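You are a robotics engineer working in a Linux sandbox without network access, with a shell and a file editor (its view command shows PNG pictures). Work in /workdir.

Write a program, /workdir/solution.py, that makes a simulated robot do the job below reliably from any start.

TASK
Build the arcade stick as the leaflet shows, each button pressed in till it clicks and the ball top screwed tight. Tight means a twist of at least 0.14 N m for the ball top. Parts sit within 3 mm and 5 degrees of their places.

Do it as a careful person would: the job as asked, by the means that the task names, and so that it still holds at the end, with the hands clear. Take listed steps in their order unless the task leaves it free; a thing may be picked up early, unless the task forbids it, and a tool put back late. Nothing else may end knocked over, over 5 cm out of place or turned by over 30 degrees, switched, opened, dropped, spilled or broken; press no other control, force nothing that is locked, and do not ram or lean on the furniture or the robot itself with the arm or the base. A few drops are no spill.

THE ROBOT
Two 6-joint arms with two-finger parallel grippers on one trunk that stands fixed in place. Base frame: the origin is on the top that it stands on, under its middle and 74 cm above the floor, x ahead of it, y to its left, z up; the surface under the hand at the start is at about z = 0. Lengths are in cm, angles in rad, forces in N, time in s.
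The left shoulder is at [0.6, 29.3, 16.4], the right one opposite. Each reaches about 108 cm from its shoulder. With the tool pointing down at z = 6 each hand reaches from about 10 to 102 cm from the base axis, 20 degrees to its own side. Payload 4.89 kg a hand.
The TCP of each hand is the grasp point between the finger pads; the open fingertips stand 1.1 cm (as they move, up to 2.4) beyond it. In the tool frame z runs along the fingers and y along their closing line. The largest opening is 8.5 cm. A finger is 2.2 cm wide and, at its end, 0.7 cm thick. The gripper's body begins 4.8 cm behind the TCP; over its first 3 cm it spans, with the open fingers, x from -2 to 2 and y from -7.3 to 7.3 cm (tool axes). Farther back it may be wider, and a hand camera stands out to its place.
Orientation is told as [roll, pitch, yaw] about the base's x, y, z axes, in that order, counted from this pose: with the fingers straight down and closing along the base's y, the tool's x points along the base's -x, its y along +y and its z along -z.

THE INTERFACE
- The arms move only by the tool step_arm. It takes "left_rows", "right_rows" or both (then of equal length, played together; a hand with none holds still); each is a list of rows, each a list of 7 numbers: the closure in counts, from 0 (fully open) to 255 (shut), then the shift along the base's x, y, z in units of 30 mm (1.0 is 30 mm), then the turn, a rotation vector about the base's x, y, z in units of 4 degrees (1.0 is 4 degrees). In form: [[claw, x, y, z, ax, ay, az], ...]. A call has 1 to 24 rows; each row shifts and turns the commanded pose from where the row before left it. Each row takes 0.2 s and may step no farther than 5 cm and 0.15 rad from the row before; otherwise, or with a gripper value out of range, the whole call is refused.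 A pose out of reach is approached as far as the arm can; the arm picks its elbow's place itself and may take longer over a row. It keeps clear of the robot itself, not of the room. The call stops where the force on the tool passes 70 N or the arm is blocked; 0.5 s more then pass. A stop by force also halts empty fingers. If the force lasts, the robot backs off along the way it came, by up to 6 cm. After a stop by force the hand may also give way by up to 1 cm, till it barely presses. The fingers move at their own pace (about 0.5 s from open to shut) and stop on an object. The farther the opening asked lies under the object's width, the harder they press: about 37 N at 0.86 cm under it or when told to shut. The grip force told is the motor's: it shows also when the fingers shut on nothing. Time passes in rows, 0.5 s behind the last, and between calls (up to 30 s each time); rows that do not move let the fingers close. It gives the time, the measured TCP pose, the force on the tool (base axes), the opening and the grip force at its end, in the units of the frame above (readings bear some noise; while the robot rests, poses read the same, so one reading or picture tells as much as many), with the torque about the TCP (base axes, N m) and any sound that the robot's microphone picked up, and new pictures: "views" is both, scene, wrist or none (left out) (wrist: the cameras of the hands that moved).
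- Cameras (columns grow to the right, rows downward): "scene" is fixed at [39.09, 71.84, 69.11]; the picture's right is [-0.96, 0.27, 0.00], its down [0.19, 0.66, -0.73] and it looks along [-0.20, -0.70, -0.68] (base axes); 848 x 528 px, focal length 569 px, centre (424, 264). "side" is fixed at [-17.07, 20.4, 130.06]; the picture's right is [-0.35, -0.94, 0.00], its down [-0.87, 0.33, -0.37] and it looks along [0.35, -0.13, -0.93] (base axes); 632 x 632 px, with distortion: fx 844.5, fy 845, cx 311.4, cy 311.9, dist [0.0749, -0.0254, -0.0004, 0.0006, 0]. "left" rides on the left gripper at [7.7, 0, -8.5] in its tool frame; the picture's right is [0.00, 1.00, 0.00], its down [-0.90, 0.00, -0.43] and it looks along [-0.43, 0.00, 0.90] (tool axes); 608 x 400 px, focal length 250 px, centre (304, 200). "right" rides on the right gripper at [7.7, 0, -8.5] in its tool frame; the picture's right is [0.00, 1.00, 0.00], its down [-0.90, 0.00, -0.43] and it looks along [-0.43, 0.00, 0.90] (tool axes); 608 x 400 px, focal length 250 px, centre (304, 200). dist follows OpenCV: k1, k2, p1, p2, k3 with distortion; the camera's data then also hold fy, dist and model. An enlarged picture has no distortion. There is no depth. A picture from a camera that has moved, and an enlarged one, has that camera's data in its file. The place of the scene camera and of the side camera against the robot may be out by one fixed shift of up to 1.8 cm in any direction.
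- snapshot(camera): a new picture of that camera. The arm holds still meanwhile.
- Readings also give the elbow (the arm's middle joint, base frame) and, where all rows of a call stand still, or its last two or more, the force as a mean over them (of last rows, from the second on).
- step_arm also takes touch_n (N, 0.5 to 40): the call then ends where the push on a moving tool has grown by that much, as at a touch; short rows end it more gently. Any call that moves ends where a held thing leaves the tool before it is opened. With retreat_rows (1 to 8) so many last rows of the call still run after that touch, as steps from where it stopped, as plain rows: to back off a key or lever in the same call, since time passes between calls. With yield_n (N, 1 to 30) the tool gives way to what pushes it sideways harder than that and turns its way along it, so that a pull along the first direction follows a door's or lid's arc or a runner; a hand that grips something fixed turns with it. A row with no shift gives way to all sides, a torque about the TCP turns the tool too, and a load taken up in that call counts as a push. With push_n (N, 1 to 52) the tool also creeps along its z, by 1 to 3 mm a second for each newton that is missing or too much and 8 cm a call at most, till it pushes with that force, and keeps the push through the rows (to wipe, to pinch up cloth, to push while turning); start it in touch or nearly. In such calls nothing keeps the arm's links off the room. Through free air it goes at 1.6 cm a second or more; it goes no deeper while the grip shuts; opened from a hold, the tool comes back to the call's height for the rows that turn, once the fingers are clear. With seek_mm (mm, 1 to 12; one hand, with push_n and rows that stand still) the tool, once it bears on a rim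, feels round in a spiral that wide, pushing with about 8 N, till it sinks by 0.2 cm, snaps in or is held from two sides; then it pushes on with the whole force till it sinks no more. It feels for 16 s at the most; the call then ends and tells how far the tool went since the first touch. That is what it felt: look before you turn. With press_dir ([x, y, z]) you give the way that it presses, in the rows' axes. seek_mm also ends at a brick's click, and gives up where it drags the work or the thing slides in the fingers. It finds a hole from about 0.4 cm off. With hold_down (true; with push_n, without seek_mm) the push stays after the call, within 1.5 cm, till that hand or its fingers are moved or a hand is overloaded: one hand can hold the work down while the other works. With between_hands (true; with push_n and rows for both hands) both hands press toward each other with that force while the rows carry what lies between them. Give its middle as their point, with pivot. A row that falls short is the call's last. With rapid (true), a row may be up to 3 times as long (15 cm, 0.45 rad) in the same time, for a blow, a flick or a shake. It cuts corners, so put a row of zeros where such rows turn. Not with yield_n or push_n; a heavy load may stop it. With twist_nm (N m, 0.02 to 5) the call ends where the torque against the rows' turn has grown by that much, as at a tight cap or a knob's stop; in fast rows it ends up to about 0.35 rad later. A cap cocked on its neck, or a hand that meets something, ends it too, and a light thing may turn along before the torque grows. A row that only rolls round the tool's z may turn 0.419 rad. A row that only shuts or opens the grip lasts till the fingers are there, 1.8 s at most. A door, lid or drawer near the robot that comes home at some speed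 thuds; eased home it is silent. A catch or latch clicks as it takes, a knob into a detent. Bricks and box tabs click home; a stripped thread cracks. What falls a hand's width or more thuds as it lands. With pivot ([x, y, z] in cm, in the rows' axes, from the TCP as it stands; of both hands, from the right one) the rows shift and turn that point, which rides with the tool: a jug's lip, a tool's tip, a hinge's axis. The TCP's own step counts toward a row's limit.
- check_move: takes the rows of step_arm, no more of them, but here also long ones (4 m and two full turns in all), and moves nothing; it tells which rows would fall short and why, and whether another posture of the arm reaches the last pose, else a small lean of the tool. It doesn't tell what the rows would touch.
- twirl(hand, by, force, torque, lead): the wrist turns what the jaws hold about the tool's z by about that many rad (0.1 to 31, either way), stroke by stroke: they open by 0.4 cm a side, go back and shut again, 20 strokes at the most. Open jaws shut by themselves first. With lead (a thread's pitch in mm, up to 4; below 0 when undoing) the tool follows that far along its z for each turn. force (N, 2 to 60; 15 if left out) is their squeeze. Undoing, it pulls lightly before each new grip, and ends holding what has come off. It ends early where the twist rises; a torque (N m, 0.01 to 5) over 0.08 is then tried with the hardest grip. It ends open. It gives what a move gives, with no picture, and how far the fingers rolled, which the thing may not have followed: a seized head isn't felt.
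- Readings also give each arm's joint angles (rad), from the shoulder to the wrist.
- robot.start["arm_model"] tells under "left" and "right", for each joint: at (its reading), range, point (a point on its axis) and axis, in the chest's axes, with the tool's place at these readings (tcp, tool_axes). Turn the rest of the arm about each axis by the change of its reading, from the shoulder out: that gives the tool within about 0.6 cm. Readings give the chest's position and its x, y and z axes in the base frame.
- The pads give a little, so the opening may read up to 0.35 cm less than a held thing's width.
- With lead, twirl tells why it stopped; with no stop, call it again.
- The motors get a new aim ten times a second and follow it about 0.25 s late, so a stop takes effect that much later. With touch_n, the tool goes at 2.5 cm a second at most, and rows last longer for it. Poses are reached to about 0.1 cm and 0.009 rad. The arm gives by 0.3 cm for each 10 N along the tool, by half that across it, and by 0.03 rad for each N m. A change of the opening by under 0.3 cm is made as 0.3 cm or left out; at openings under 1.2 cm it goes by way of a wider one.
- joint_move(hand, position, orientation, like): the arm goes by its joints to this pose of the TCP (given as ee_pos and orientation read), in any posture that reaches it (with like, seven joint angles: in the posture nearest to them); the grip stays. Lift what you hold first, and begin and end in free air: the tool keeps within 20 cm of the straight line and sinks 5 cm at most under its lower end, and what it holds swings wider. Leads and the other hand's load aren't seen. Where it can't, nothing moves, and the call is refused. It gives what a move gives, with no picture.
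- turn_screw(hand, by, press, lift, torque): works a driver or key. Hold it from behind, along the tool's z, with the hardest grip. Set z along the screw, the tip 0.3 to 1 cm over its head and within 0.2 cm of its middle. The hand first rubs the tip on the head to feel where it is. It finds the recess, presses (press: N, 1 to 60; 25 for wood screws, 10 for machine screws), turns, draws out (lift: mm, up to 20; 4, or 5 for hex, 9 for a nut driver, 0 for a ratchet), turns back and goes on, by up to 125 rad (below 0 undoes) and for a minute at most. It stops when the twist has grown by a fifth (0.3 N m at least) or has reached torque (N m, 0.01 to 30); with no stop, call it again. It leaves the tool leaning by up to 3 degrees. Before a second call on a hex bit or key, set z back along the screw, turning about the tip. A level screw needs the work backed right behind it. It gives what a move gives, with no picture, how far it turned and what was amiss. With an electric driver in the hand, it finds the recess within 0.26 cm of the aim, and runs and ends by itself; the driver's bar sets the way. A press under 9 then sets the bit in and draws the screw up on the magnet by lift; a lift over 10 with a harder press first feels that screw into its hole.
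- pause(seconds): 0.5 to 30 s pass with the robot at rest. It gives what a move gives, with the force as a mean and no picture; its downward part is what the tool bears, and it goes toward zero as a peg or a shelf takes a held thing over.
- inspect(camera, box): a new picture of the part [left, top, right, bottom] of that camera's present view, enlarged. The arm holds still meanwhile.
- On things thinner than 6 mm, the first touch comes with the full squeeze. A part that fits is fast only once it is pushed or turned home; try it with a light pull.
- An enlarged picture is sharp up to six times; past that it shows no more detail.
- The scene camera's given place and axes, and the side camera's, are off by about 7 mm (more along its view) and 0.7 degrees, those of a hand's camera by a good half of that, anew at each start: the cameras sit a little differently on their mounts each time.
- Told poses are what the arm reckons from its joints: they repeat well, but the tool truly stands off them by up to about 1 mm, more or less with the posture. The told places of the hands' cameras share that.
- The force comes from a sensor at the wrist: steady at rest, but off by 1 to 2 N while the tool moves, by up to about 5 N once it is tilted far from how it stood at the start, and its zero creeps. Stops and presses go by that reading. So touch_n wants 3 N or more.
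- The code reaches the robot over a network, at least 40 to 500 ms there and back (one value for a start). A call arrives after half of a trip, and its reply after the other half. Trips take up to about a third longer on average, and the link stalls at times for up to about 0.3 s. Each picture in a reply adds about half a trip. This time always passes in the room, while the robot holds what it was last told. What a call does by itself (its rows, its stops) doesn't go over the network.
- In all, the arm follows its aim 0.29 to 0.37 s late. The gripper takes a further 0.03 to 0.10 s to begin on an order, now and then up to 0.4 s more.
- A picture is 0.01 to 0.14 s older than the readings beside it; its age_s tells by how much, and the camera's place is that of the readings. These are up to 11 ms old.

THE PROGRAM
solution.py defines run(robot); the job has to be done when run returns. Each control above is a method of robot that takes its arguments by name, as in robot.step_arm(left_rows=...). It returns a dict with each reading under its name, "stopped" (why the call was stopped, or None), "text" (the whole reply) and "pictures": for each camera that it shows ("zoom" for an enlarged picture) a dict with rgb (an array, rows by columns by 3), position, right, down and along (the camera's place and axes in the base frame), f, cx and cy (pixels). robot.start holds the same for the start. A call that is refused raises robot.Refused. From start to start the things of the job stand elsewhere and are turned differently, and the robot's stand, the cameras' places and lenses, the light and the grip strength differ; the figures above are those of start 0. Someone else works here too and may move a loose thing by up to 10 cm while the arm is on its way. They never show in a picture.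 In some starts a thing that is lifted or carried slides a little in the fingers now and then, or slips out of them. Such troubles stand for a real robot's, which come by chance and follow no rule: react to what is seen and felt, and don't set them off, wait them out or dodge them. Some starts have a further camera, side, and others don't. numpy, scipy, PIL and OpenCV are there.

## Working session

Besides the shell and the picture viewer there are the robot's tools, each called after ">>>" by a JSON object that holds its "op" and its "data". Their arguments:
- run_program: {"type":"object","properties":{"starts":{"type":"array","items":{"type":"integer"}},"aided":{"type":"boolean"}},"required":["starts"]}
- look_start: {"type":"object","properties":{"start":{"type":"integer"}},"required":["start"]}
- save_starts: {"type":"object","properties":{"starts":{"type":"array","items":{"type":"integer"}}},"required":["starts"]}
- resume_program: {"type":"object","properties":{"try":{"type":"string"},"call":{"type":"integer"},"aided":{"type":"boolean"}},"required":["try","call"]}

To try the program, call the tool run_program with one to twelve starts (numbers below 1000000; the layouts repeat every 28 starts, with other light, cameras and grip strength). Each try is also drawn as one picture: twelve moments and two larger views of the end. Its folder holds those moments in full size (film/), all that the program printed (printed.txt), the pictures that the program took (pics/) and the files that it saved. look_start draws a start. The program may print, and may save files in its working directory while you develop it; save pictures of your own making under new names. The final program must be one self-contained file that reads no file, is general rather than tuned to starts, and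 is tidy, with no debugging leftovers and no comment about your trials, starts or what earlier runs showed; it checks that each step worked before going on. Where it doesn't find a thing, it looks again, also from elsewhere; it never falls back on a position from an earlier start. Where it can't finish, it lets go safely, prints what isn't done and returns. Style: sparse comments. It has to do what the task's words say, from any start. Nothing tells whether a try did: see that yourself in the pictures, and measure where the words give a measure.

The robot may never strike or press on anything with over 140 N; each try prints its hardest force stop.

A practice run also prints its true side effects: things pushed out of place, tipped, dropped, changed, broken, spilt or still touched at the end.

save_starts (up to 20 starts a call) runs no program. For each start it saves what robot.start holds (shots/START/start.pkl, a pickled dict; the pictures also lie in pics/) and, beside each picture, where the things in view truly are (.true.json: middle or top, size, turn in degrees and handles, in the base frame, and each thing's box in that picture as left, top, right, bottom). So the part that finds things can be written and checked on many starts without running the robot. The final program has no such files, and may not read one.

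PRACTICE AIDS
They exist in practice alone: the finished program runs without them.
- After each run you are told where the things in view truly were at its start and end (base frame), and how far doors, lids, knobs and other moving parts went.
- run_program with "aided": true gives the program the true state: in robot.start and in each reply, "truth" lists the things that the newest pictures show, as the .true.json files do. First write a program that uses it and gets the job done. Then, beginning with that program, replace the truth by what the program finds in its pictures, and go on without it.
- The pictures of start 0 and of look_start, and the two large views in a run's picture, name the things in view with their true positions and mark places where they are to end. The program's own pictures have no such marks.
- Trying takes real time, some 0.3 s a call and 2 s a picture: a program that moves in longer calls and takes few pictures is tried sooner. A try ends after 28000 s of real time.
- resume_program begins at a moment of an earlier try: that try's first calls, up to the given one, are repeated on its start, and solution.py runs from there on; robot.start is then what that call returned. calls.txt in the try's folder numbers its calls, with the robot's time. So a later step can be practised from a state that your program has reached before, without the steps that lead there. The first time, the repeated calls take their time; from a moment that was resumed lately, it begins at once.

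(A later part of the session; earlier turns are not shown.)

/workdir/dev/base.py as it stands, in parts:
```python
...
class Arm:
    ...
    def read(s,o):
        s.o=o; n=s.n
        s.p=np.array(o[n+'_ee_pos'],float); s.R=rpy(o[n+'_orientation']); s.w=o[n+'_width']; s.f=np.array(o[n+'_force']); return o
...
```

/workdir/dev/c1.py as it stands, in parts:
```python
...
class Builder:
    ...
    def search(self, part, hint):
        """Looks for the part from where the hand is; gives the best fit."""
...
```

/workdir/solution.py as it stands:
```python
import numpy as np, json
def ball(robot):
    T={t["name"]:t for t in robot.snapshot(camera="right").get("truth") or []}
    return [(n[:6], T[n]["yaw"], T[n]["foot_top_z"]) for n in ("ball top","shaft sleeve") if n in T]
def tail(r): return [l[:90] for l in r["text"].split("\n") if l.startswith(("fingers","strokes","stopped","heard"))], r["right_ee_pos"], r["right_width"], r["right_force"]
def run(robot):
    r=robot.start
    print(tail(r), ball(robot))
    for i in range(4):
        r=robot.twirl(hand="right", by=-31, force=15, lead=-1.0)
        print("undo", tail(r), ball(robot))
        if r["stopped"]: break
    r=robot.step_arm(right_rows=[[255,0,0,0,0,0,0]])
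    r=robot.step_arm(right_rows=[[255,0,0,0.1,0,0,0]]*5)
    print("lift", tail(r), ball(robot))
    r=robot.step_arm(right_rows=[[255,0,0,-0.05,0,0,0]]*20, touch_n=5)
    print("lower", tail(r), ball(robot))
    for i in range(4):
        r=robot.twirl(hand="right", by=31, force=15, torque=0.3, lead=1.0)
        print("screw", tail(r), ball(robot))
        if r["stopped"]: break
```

>>> {"op": "resume_program", "data": {"try": "runs/030_start106", "call": 322, "aided": true}}

```text
start 106: the program ran to its end; ended at 881 s after 18 calls; force stops 0; side effects: none; picture: runs/036_start106/film.png
truly, at the start (base frame, cm): arcade stick case middle [25.1, 8.3, 4.3], turned -97.0 degrees; shaft sleeve middle [23.3, 39.7, 1.6], turned 138.0 degrees; dust washer middle [25.0, 32.8, 1.7], turned -90.0 degrees; large red button middle [30.6, -19.0, 1.9], turned -90.0 degrees; large yellow button middle [30.6, -24.6, 1.9], turned -90.0 degrees; large green button middle [24.8, -13.4, 1.9], turned -90.0 degrees; large blue button middle [24.8, -24.6, 1.9], turned -90.0 degrees; large orange button middle [23.7, -19.8, 1.9], turned -179.0 degrees; large purple button middle [30.6, -13.4, 1.9], turned -90.0 degrees; small white button middle [31.0, 30.0, 1.9], turned -90.0 degrees; small teal button middle [30.4, 40.0, 1.9], turned -161.0 degrees; ball top middle [25.0, 27.6, 2.3], turned -90.0 degrees; arcade stick leaflet middle [52.7, -3.1, 13.3], turned -93.0 degrees; button tray middle [28.0, -19.0, 1.5], turned -90.0 degrees; lever tray middle [28.0, 33.0, 1.5], turned -90.0 degrees; orange t-shirt middle [29.8, -43.0, 3.0], its own corners (two of the hem, then the upper outer ends) [[22.1, -41.0, 0.2], [28.8, -45.9, 0.5], [28.6, -51.6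, 0.1], [24.3, -34.1, 0.1]], the middle of its top edge [39.6, -45.5, 0.9], 18% lying open
truly, at the end (base frame, cm): arcade stick case middle [16.3, 6.2, 4.3], turned -97.0 degrees; shaft sleeve middle [16.7, 14.0, 6.4], turned 114.0 degrees; dust washer middle [16.7, 14.1, 5.3], turned -44.0 degrees; large red button middle [17.0, 5.3, 4.6], turned -54.0 degrees; large yellow button middle [17.8, 1.6, 4.6], turned -89.0 degrees; large green button middle [17.1, -2.0, 4.6], turned -93.0 degrees; large blue button middle [13.2, 6.2, 4.6], turned -52.0 degrees; large orange button middle [14.0, 2.5, 4.6], turned -180.0 degrees; large purple button middle [13.3, -1.1, 4.6], turned -90.0 degrees; small white button middle [22.3, 6.9, 4.6], turned -90.0 degrees; small teal button middle [21.8, 3.5, 4.6], turned -164.0 degrees; ball top middle [16.7, 14.0, 9.4], turned -93.0 degrees; lever tray middle [28.0, 33.0, 1.5], turned -90.0 degrees; button tray middle [28.0, -19.0, 1.5], turned -90.0 degrees; arcade stick leaflet middle [52.7, -3.1, 13.3], turned -93.0 degrees
(['fingers rolled: 5.114', 'strokes: 4', 'stopped: the twist at the wrist rose to the torque asked for'], [16.73, 14.05, 11.01], 5.04, [0.4, -0.4, 0.2]) [('ball t', -93.0, [7.7, 11.0]), ('shaft ', 114.0, [5.2, 7.6])]
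undo (['fingers rolled: -15.708', 'strokes: 6'], [16.76, 14.02, 11.36], 5.0, [0.3, -0.3, 0.1]) [('ball t', 90.0, [8.0, 11.2]), ('shaft ', 114.0, [5.2, 7.6])]
undo (['fingers rolled: -15.708', 'strokes: 6'], [16.8, 14.08, 11.62], 5.0, [0.5, -0.2, -0.8]) [('ball t', -89.0, [8.2, 11.5]), ('shaft ', 114.0, [5.2, 7.6])]
undo (['fingers rolled: -6.283', 'strokes: 3', 'stopped: it has come off its thread and is still held'], [16.75, 14.03, 12.25], 3.4, [1.0, -0.6, -0.5]) [('ball t', -89.0, [8.8, 12.1]), ('shaft ', 114.0, [5.2, 7.6])]
lift ([], [16.77, 14.05, 13.81], 3.4, [-0.3, -0.7, -0.5]) [('ball t', -89.0, [10.3, 13.6]), ('shaft ', 114.0, [5.2, 7.6])]
lower (['stopped in row 15 (right hand): the force on the tool changed by as much as was asked; the'], [16.74, 14.03, 11.78], 3.4, [0.4, -0.5, -0.2]) [('ball t', -89.0, [8.3, 11.6]), ('shaft ', 114.0, [5.2, 7.6])]
screw (['fingers rolled: 20.944', 'strokes: 7'], [16.77, 14.05, 11.54], 4.92, [0.1, 0.1, 0.0]) [('ball t', 151.0, [8.0, 11.3]), ('shaft ', 114.0, [5.2, 7.6])]
screw (['fingers rolled: 15.708', 'strokes: 6'], [16.72, 14.07, 11.37], 4.92, [0.6, -0.4, 0.3]) [('ball t', -29.0, [7.7, 11.0]), ('shaft ', 114.0, [5.2, 7.6])]
screw (['fingers rolled: 1.292', 'strokes: 3', 'stopped: the twist at the wrist rose to the torque asked for'], [16.72, 14.06, 11.34], 5.0, [1.0, 0.3, 0.0]) [('ball t', -93.0, [7.7, 11.0]), ('shaft ', 114.0, [5.2, 7.6])]
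```

```bash
cd /workdir && cat > dev/sl.py <<'EOF'
import glob,re,sys,numpy as np,pickle
np.set_printoptions(precision=2,suppress=True)
for d in sorted(sum((glob.glob(p) for p in sys.argv[1:]),[])):
    L=open(d+'/log.txt').read().split('\n')
    idx=[i for i,l in enumerate(L) if ' twirl ' in l]
    if len(idx)<3: continue
    if d.endswith('28_start63'): idx=idx[1:]
    rolled=sum(float(re.search(r'rolled: ([\d.]+)',L[i]).group(1)) for i in idx[:3])
    out=[]
    for a,b in (('shaft','dust'),('dust','ball')):
        i0=[i for i,l in enumerate(L) if '> complete '+a in l][0]; i1=[i for i,l in enumerate(L) if '> complete '+b in l][0]
        j=[i for i in range(i0,i1) if '< find_at_seat' in L[i]][-1]
        m=re.search(r'fit v(\d+) .* q([\d.]+) .* d \[(.*)\]',L[j-1])
        v=np.array(m.group(3).split(),float)
        out.append('v%s %s r%.2f'%(m.group(1),v,np.hypot(*v[:2])))
    print(d[5:].replace('_start',' '),'%.1f'%rolled,'EARLY' if rolled<40 else '     ',*out)
EOF
python3 dev/sl.py 'runs/02[89]*' 'runs/01[79]*' | sed 's/  */ /g'
```

```text
Traceback (most recent call last):
  File "/workdir/dev/sl.py", line 11, in <module>
    i0=[i for i,l in enumerate(L) if '> complete '+a in l][0]; i1=[i for i,l in enumerate(L) if '> complete '+b in l][0]
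       ~~~~~~~~~~~~~~~~~~~~~~~~~~~~~~~~~~~~~~~~~~~~~~~~~~~^^^
IndexError: list index out of range
```

```bash
cd /workdir && python3 dev/sl.py 'runs/02[89]*' | sed 's/  */ /g'
```

```text
028 50 42.8 v73 [-0. 0.01 0.14] r0.01 v79 [-0.01 -0.04 0.06] r0.04
028 51 38.1 EARLY v78 [-0.04 -0.05 0.15] r0.06 v84 [ 0.01 -0.04 0.08] r0.04
028 52 43.6 v77 [-0.1 0.06 0.12] r0.12 v83 [0.02 0.03 0.08] r0.04
028 56 42.8 v75 [-0.07 -0.03 0.14] r0.08 v81 [-0.08 0.01 0.03] r0.08
028 62 42.8 v79 [-0.06 0.02 0.17] r0.06 v85 [-0.1 -0. 0.07] r0.10
028 63 43.0 v91 [0.03 0.06 0.13] r0.07 v104 [0.02 0.08 0.04] r0.08
028 64 42.9 v86 [-0.08 -0. 0.11] r0.08 v92 [-0.06 0.09 0.06] r0.11
028 65 42.8 v80 [-0.07 -0.03 0.14] r0.08 v86 [-0.08 0.07 0.09] r0.11
028 66 42.6 v74 [-0.1 0.04 0.12] r0.11 v80 [-0.05 -0.04 0.07] r0.06
028 67 38.5 EARLY v88 [-0.06 -0.03 0.11] r0.07 v94 [-0.04 -0.09 0.06] r0.10
028 68 42.8 v78 [-0.09 -0.01 0.14] r0.09 v84 [-0. -0.01 0.08] r0.01
028 69 42.9 v74 [-0.02 0.05 0.09] r0.05 v80 [-0.01 0.14 0.09] r0.14
029 70 42.8 v74 [-0.08 -0.05 0.12] r0.09 v80 [-0.06 0.13 0.09] r0.14
029 71 44.9 v87 [-0.12 -0.02 0.13] r0.12 v93 [-0.04 -0.01 0.07] r0.04
029 72 42.8 v74 [-0.05 0.03 0.12] r0.06 v80 [-0.02 0.1 0.09] r0.10
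029 73 42.8 v77 [-0.05 0.02 0.11] r0.05 v83 [-0.04 -0.06 0.1 ] r0.07
029 74 42.8 v85 [-0.08 -0.01 0.11] r0.08 v91 [-0.03 -0.06 0.13] r0.07
029 75 38.7 EARLY v77 [-0.08 0.01 0.12] r0.08 v85 [-0.03 -0.06 0.09] r0.07
029 76 42.8 v74 [-0.02 -0. 0.14] r0.02 v80 [-0.01 0.08 0.05] r0.08
029 77 45.0 v77 [-0.06 -0.07 0.12] r0.09 v83 [-0.04 -0.04 0.06] r0.06
029 82 42.6 v77 [-0.07 -0.04 0.12] r0.08 v83 [-0.06 -0.08 0.06] r0.10
029 83 42.6 v88 [-0.06 0.03 0.12] r0.07 v94 [-0.05 -0.06 0.06] r0.08
029 85 42.8 v76 [-0.08 -0.06 0.15] r0.10 v82 [-0.05 -0.14 0.09] r0.15
029 86 42.8 v91 [-0.05 0.05 0.11] r0.07 v97 [-0.01 -0.09 0.06] r0.09
```

```bash
cd /workdir && cat > dev/probe.py <<'EOF'
import numpy as np, json
def run(robot):
    S={"r":robot.start}
    P0=np.array(robot.start["right_ee_pos"]); aim=P0.copy()
    def truth():
        T={t["name"]:t for t in robot.snapshot(camera="right").get("truth") or []}
        return [(n[:4], T[n]["centre"], T[n]["yaw"], T[n]["tilt"]) for n in ("ball top","shaft sleeve","dust washer") if n in T]
    def mv(claw, shift=(0,0,0), deg=0, n=None, **k):
        n=n or int(max(abs(deg)/7, np.linalg.norm(shift)/0.7))+1
        S["r"]=robot.step_arm(right_rows=[[claw,*[s/3/n for s in shift],0,0,deg/4/n]]*n, **k); return S["r"]
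    def gate():
        mv(255); mv(255,deg=4); out=[]; done=0
        for i in range(5):
            r=mv(255,deg=-4); done+=4; out.append(r["right_torque"][2])
            if out[-1]>0.3: break
        mv(255,deg=done-4); mv(110)
        return out
    print("gate", gate(), truth())
    for d in ((1,0),(-1,0),(0,1),(0,-1),(1,1),(-1,-1)):
        d=np.array([*d,0])/np.hypot(*d)
        mv(110,(0,0,7.55-P0[2])); r=mv(175); w=r["right_width"]
        fs=[]; n=0
        for i in range(6):
            r=mv(175,0.05*d); n+=1; fs.append(round(float(np.array(r["right_force"])@d),1))
            if fs[-1]<-3.5: break
        mv(175,-0.05*n*d); mv(110); mv(110,(0,0,P0[2]-7.55))
        g=gate()
        print(d.round(1), w, fs, "gate", g, truth())
        if max(g)<0.3: break
EOF
cp dev/probe.py solution.py
```

```text
(no output)
```

>>> {"op": "resume_program", "data": {"try": "runs/030_start106", "call": 322, "aided": true}}

```text
start 106: the program ran to its end; ended at 570 s after 26 calls; force stops 0; side effects: none; picture: runs/037_start106/film.png
truly, at the start (base frame, cm): arcade stick case middle [25.1, 8.3, 4.3], turned -97.0 degrees; shaft sleeve middle [23.3, 39.7, 1.6], turned 138.0 degrees; dust washer middle [25.0, 32.8, 1.7], turned -90.0 degrees; large red button middle [30.6, -19.0, 1.9], turned -90.0 degrees; large yellow button middle [30.6, -24.6, 1.9], turned -90.0 degrees; large green button middle [24.8, -13.4, 1.9], turned -90.0 degrees; large blue button middle [24.8, -24.6, 1.9], turned -90.0 degrees; large orange button middle [23.7, -19.8, 1.9], turned -179.0 degrees; large purple button middle [30.6, -13.4, 1.9], turned -90.0 degrees; small white button middle [31.0, 30.0, 1.9], turned -90.0 degrees; small teal button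 middle [30.4, 40.0, 1.9], turned -161.0 degrees; ball top middle [25.0, 27.6, 2.3], turned -90.0 degrees; arcade stick leaflet middle [52.7, -3.1, 13.3], turned -93.0 degrees; button tray middle [28.0, -19.0, 1.5], turned -90.0 degrees; lever tray middle [28.0, 33.0, 1.5], turned -90.0 degrees; orange t-shirt middle [29.8, -43.0, 3.0], its own corners (two of the hem, then the upper outer ends) [[22.1, -41.0, 0.2], [28.8, -45.9, 0.5], [28.6, -51.6, 0.1], [24.3, -34.1, 0.1]], the middle of its top edge [39.6, -45.5, 0.9], 18% lying open
truly, at the end (base frame, cm): arcade stick case middle [16.4, 6.2, 4.3], turned -97.0 degrees; shaft sleeve middle [16.8, 14.0, 6.4], turned 114.0 degrees; dust washer middle [16.8, 14.1, 5.3], turned -44.0 degrees; large red button middle [17.1, 5.3, 4.6], turned -54.0 degrees; large yellow button middle [17.8, 1.6, 4.6], turned -89.0 degrees; large green button middle [17.1, -2.1, 4.6], turned -93.0 degrees; large blue button middle [13.2, 6.2, 4.6], turned -52.0 degrees; large orange button middle [14.0, 2.5, 4.6], turned -180.0 degrees; large purple button middle [13.3, -1.2, 4.6], turned -90.0 degrees; small white button middle [22.3, 6.9, 4.6], turned -91.0 degrees; small teal button middle [21.9, 3.5, 4.6], turned -164.0 degrees; ball top middle [16.8, 14.0, 9.4], turned -88.0 degrees; lever tray middle [28.0, 33.0, 1.5], turned -90.0 degrees; button tray middle [28.0, -19.0, 1.5], turned -90.0 degrees; arcade stick leaflet middle [52.7, -3.1, 13.3], turned -93.0 degrees
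gate [0.0, 0.05, 0.36] [('ball', [16.8, 14.0, 9.4], -90.0, 0), ('shaf', [16.8, 14.0, 6.4], 114.0, 0), ('dust', [16.8, 14.1, 5.3], -44.0, 0)]
[1. 0. 0.] 3.29 [0.0, 0.1, -4.1] gate [0.02, 0.01, 0.03, 0.01, 0.01] [('ball', [16.8, 14.0, 9.4], -88.0, 0), ('shaf', [16.8, 14.0, 6.4], 114.0, 0), ('dust', [16.8, 14.1, 5.3], -44.0, 0)]
```

```bash
cd /workdir && cat > dev/probe.py <<'EOF'
import numpy as np, json, cv2
def run(robot):
    S={"r":robot.start,"n":0}
    P0=np.array(robot.start["right_ee_pos"]); Y0=robot.start["right_orientation"][2]
    def truth():
        T={t["name"]:t for t in robot.snapshot(camera="right").get("truth") or []}
        return [(n[:4], T[n]["centre"], T[n]["yaw"], T[n]["tilt"]) for n in ("ball top","shaft sleeve","dust washer") if n in T]
    def mv(claw, shift=(0,0,0), deg=0, n=None, **k):
        n=n or int(max(abs(deg)/7, np.linalg.norm(shift)/0.7))+1
        for i in range(0,n,24):
            S["r"]=robot.step_arm(right_rows=[[claw,*[s/3/n for s in shift],0,0,deg/4/n]]*min(24,n-i), **k)
        return S["r"]
    def goto(claw,p,yaw):
        for i in range(2): mv(claw, p-np.array(S["r"]["right_ee_pos"]), np.degrees((yaw-S["r"]["right_orientation"][2]+np.pi)%(2*np.pi)-np.pi))
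    def shots(tag):
        goto(60,P0+[0,0,4.5],Y0)
        for yaw in (1.3,2.85):
            goto(0,P0+[-7*np.cos(yaw),-7*np.sin(yaw),4.0],yaw)
            p=robot.snapshot(camera="right")["pictures"]["right"]
            q=(np.array([P0[0],P0[1],6.4])-p["position"])@np.array([p["right"],p["down"],p["along"]]).T
            u=q[:2]/q[2]*p["f"]+[p["cx"],p["cy"]]
            S.setdefault(yaw,[int(u[0]-50),int(u[1]-33),int(u[0]+50),int(u[1]+33)])
            cv2.imwrite("%s_%d.png"%(tag,yaw),robot.inspect(camera="right",box=S[yaw])["pictures"]["zoom"]["rgb"][...,::-1])
        goto(60,P0+[0,0,4.5],1.5); goto(110,P0+[0,0,4.5],Y0); goto(110,P0,Y0)
    def gate():
        mv(255); mv(255,deg=4); out=[]; done=0
        for i in range(6):
            r=mv(255,deg=-4); done+=4; out.append(r["right_torque"][2])
            if out[-1]>0.3: break
        mv(255,deg=done-4); mv(110)
        print("gate",out,truth()); return max(out)<0.3
    shots("a")
    if gate(): return
    goto(110,np.array([*P0[:2],8.3]),Y0); mv(175); mv(175,(0.15,0,0)); print("P1",S["r"]["right_force"]); mv(175,(-0.15,0,0)); mv(110); goto(110,P0,Y0)
    if gate(): return shots("b")
    goto(110,np.array([*P0[:2],7.55]),Y0); r=mv(175); print("P2",r["right_force"],r["right_width"],r["right_ee_pos"]); mv(110); goto(110,P0,Y0)
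    if gate(): return shots("b")
    goto(110,np.array([*P0[:2],7.55]),Y0); r=mv(175); r=mv(175,(0.15,0,0)); print("P3",r["right_force"],r["right_width"]); mv(175,(-0.15,0,0)); mv(110); goto(110,P0,Y0)
    gate(); shots("b")
EOF
cp dev/probe.py solution.py
```

```text
(no output)
```

>>> {"op": "resume_program", "data": {"try": "runs/030_start106", "call": 322, "aided": true}}

```text
start 106: the program ran to its end; ended at 635 s after 74 calls; force stops 0; side effects: none; picture: runs/038_start106/film.png
truly, at the start (base frame, cm): arcade stick case middle [25.1, 8.3, 4.3], turned -97.0 degrees; shaft sleeve middle [23.3, 39.7, 1.6], turned 138.0 degrees; dust washer middle [25.0, 32.8, 1.7], turned -90.0 degrees; large red button middle [30.6, -19.0, 1.9], turned -90.0 degrees; large yellow button middle [30.6, -24.6, 1.9], turned -90.0 degrees; large green button middle [24.8, -13.4, 1.9], turned -90.0 degrees; large blue button middle [24.8, -24.6, 1.9], turned -90.0 degrees; large orange button middle [23.7, -19.8, 1.9], turned -179.0 degrees; large purple button middle [30.6, -13.4, 1.9], turned -90.0 degrees; small white button middle [31.0, 30.0, 1.9], turned -90.0 degrees; small teal button middle [30.4, 40.0, 1.9], turned -161.0 degrees; ball top middle [25.0, 27.6, 2.3], turned -90.0 degrees; arcade stick leaflet middle [52.7, -3.1, 13.3], turned -93.0 degrees; button tray middle [28.0, -19.0, 1.5], turned -90.0 degrees; lever tray middle [28.0, 33.0, 1.5], turned -90.0 degrees; orange t-shirt middle [29.8, -43.0, 3.0], its own corners (two of the hem, then the upper outer ends) [[22.1, -41.0, 0.2], [28.8, -45.9, 0.5], [28.6, -51.6, 0.1], [24.3, -34.1, 0.1]], the middle of its top edge [39.6, -45.5, 0.9], 18% lying open
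truly, at the end (base frame, cm): arcade stick case middle [16.4, 6.2, 4.3], turned -97.0 degrees; shaft sleeve middle [16.8, 14.0, 6.4], turned 114.0 degrees; dust washer middle [16.8, 14.1, 5.3], turned -43.0 degrees; large red button middle [17.1, 5.3, 4.6], turned -54.0 degrees; large yellow button middle [17.8, 1.6, 4.6], turned -89.0 degrees; large green button middle [17.1, -2.1, 4.6], turned -93.0 degrees; large blue button middle [13.2, 6.2, 4.6], turned -52.0 degrees; large orange button middle [14.0, 2.5, 4.6], turned -180.0 degrees; large purple button middle [13.3, -1.2, 4.6], turned -90.0 degrees; small white button middle [22.3, 6.9, 4.6], turned -91.0 degrees; small teal button middle [21.9, 3.5, 4.6], turned -164.0 degrees; ball top middle [16.8, 14.0, 9.4], turned -86.0 degrees; lever tray middle [28.0, 33.0, 1.5], turned -90.0 degrees; button tray middle [28.0, -19.0, 1.5], turned -90.0 degrees; arcade stick leaflet middle [52.7, -3.1, 13.3], turned -93.0 degrees
gate [0.02, 0.04, 0.35] [('ball', [16.8, 14.0, 9.4], -90.0, 0), ('shaf', [16.8, 14.0, 6.4], 114.0, 0), ('dust', [16.8, 14.1, 5.3], -44.0, 0)]
P1 [-2.1, -2.9, 0.7]
gate [0.02, 0.02, 0.02, 0.59] [('ball', [16.8, 14.0, 9.4], -87.0, 0), ('shaf', [16.8, 14.0, 6.4], 114.0, 0), ('dust', [16.8, 14.1, 5.3], -44.0, 0)]
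P2 [0.1, -2.8, 4.8] 3.29 [16.75, 14.06, 7.76]
gate [0.02, 0.03, 0.02, 0.03, 0.03, 0.02] [('ball', [16.8, 14.0, 9.4], -86.0, 0), ('shaf', [16.8, 14.0, 6.4], 114.0, 0), ('dust', [16.8, 14.1, 5.3], -43.0, 0)]
```

```bash
cd /workdir && ls && ls dev runs | head -150 && cat dev/mk.sh && cat dev/probe.py
```

```text
__pycache__
dev
pics
runs
shots
solution.py
start0
view
dev:
ba0.pkl
ba0.py
ba1.py
ba2.pkl
ba2.py
base.py
c1.py
c1_028.py
c1_b.py
c1_old.py
cal0.pkl
clean.py
dbg.py
drop.py
leaf.py
lg.sh
mk.sh
mkdrop.sh
mont.py
off.py
ov.py
probe.py
rect.py
shape.py
sl.py
sol_028.py
sol_030.py
sum.sh
t1.py
t_det.py
tools.py
tw.py
v1.py
v2.py
x1.py

runs:
003_start0
004_start0
005_start0
006_start0
007_start0
007_start3
007_start9
008_start0
009_start0
010_start0
011_start0
012_start0
013_start0
014_start0
015_start1
015_start10
015_start15
015_start2
015_start20
015_start25
015_start3
015_start9
016_start2
016_start9
017_start32
017_start33
017_start34
017_start35
017_start36
017_start39
017_start40
017_start41
017_start42
017_start44
018_start32
018_start45
019_start46
019_start47
019_start48
019_start49
019_start50
019_start51
019_start52
019_start53
019_start54
019_start55
019_start56
019_start57
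020_start55
021_start55
022_start32
022_start45
022_start58
023_start32
023_start45
023_start58
023_start59
023_start60
023_start61
024_start45
025_start45
026_start45
027_start32
027_start45
027_start58
027_start59
027_start60
027_start61
028_start50
028_start51
028_start52
028_start56
028_start62
028_start63
028_start64
028_start65
028_start66
028_start67
028_start68
028_start69
029_start70
029_start71
029_start72
029_start73
029_start74
029_start75
029_start76
029_start77
029_start82
029_start83
029_start85
029_start86
030_start100
030_start101
030_start102
030_start103
030_start104
030_start105
030_start106
030_start107
030_start108
030_start109
030_start115
030_start116
031_start106
032_start106
033_start107
034_start107
035_start106
036_start106
037_start106
038_start106
cd /workdir; cat dev/v1.py dev/v2.py dev/c1.py > dev/clean.py
if [ "$1" = clean ]; then cp dev/clean.py solution.py; else cat dev/clean.py dev/dbg.py $1 > solution.py; fi
python3 -m py_compile solution.py; date
import numpy as np, json, cv2
def run(robot):
    S={"r":robot.start,"n":0}
    P0=np.array(robot.start["right_ee_pos"]); Y0=robot.start["right_orientation"][2]
    def truth():
        T={t["name"]:t for t in robot.snapshot(camera="right").get("truth") or []}
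        return [(n[:4], T[n]["centre"], T[n]["yaw"], T[n]["tilt"]) for n in ("ball top","shaft sleeve","dust washer") if n in T]
    def mv(claw, shift=(0,0,0), deg=0, n=None, **k):
        n=n or int(max(abs(deg)/7, np.linalg.norm(shift)/0.7))+1
        for i in range(0,n,24):
            S["r"]=robot.step_arm(right_rows=[[claw,*[s/3/n for s in shift],0,0,deg/4/n]]*min(24,n-i), **k)
        return S["r"]
    def goto(claw,p,yaw):
        for i in range(2): mv(claw, p-np.array(S["r"]["right_ee_pos"]), np.degrees((yaw-S["r"]["right_orientation"][2]+np.pi)%(2*np.pi)-np.pi))
    def shots(tag):
        goto(60,P0+[0,0,4.5],Y0)
        for yaw in (1.3,2.85):
            goto(0,P0+[-7*np.cos(yaw),-7*np.sin(yaw),4.0],yaw)
            p=robot.snapshot(camera="right")["pictures"]["right"]
            q=(np.array([P0[0],P0[1],6.4])-p["position"])@np.array([p["right"],p["down"],p["along"]]).T
            u=q[:2]/q[2]*p["f"]+[p["cx"],p["cy"]]
            S.setdefault(yaw,[int(u[0]-50),int(u[1]-33),int(u[0]+50),int(u[1]+33)])
            cv2.imwrite("%s_%d.png"%(tag,yaw),robot.inspect(camera="right",box=S[yaw])["pictures"]["zoom"]["rgb"][...,::-1])
        goto(60,P0+[0,0,4.5],1.5); goto(110,P0+[0,0,4.5],Y0); goto(110,P0,Y0)
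    def gate():
        mv(255); mv(255,deg=4); out=[]; done=0
        for i in range(6):
            r=mv(255,deg=-4); done+=4; out.append(r["right_torque"][2])
            if out[-1]>0.3: break
        mv(255,deg=done-4); mv(110)
        print("gate",out,truth()); return max(out)<0.3
    shots("a")
    if gate(): return
    goto(110,np.array([*P0[:2],8.3]),Y0); mv(175); mv(175,(0.15,0,0)); print("P1",S["r"]["right_force"]); mv(175,(-0.15,0,0)); mv(110); goto(110,P0,Y0)
    if gate(): return shots("b")
    goto(110,np.array([*P0[:2],7.55]),Y0); r=mv(175); print("P2",r["right_force"],r["right_width"],r["right_ee_pos"]); mv(110); goto(110,P0,Y0)
    if gate(): return shots("b")
    goto(110,np.array([*P0[:2],7.55]),Y0); r=mv(175); r=mv(175,(0.15,0,0)); print("P3",r["right_force"],r["right_width"]); mv(175,(-0.15,0,0)); mv(110); goto(110,P0,Y0)
    gate(); shots("b")
```

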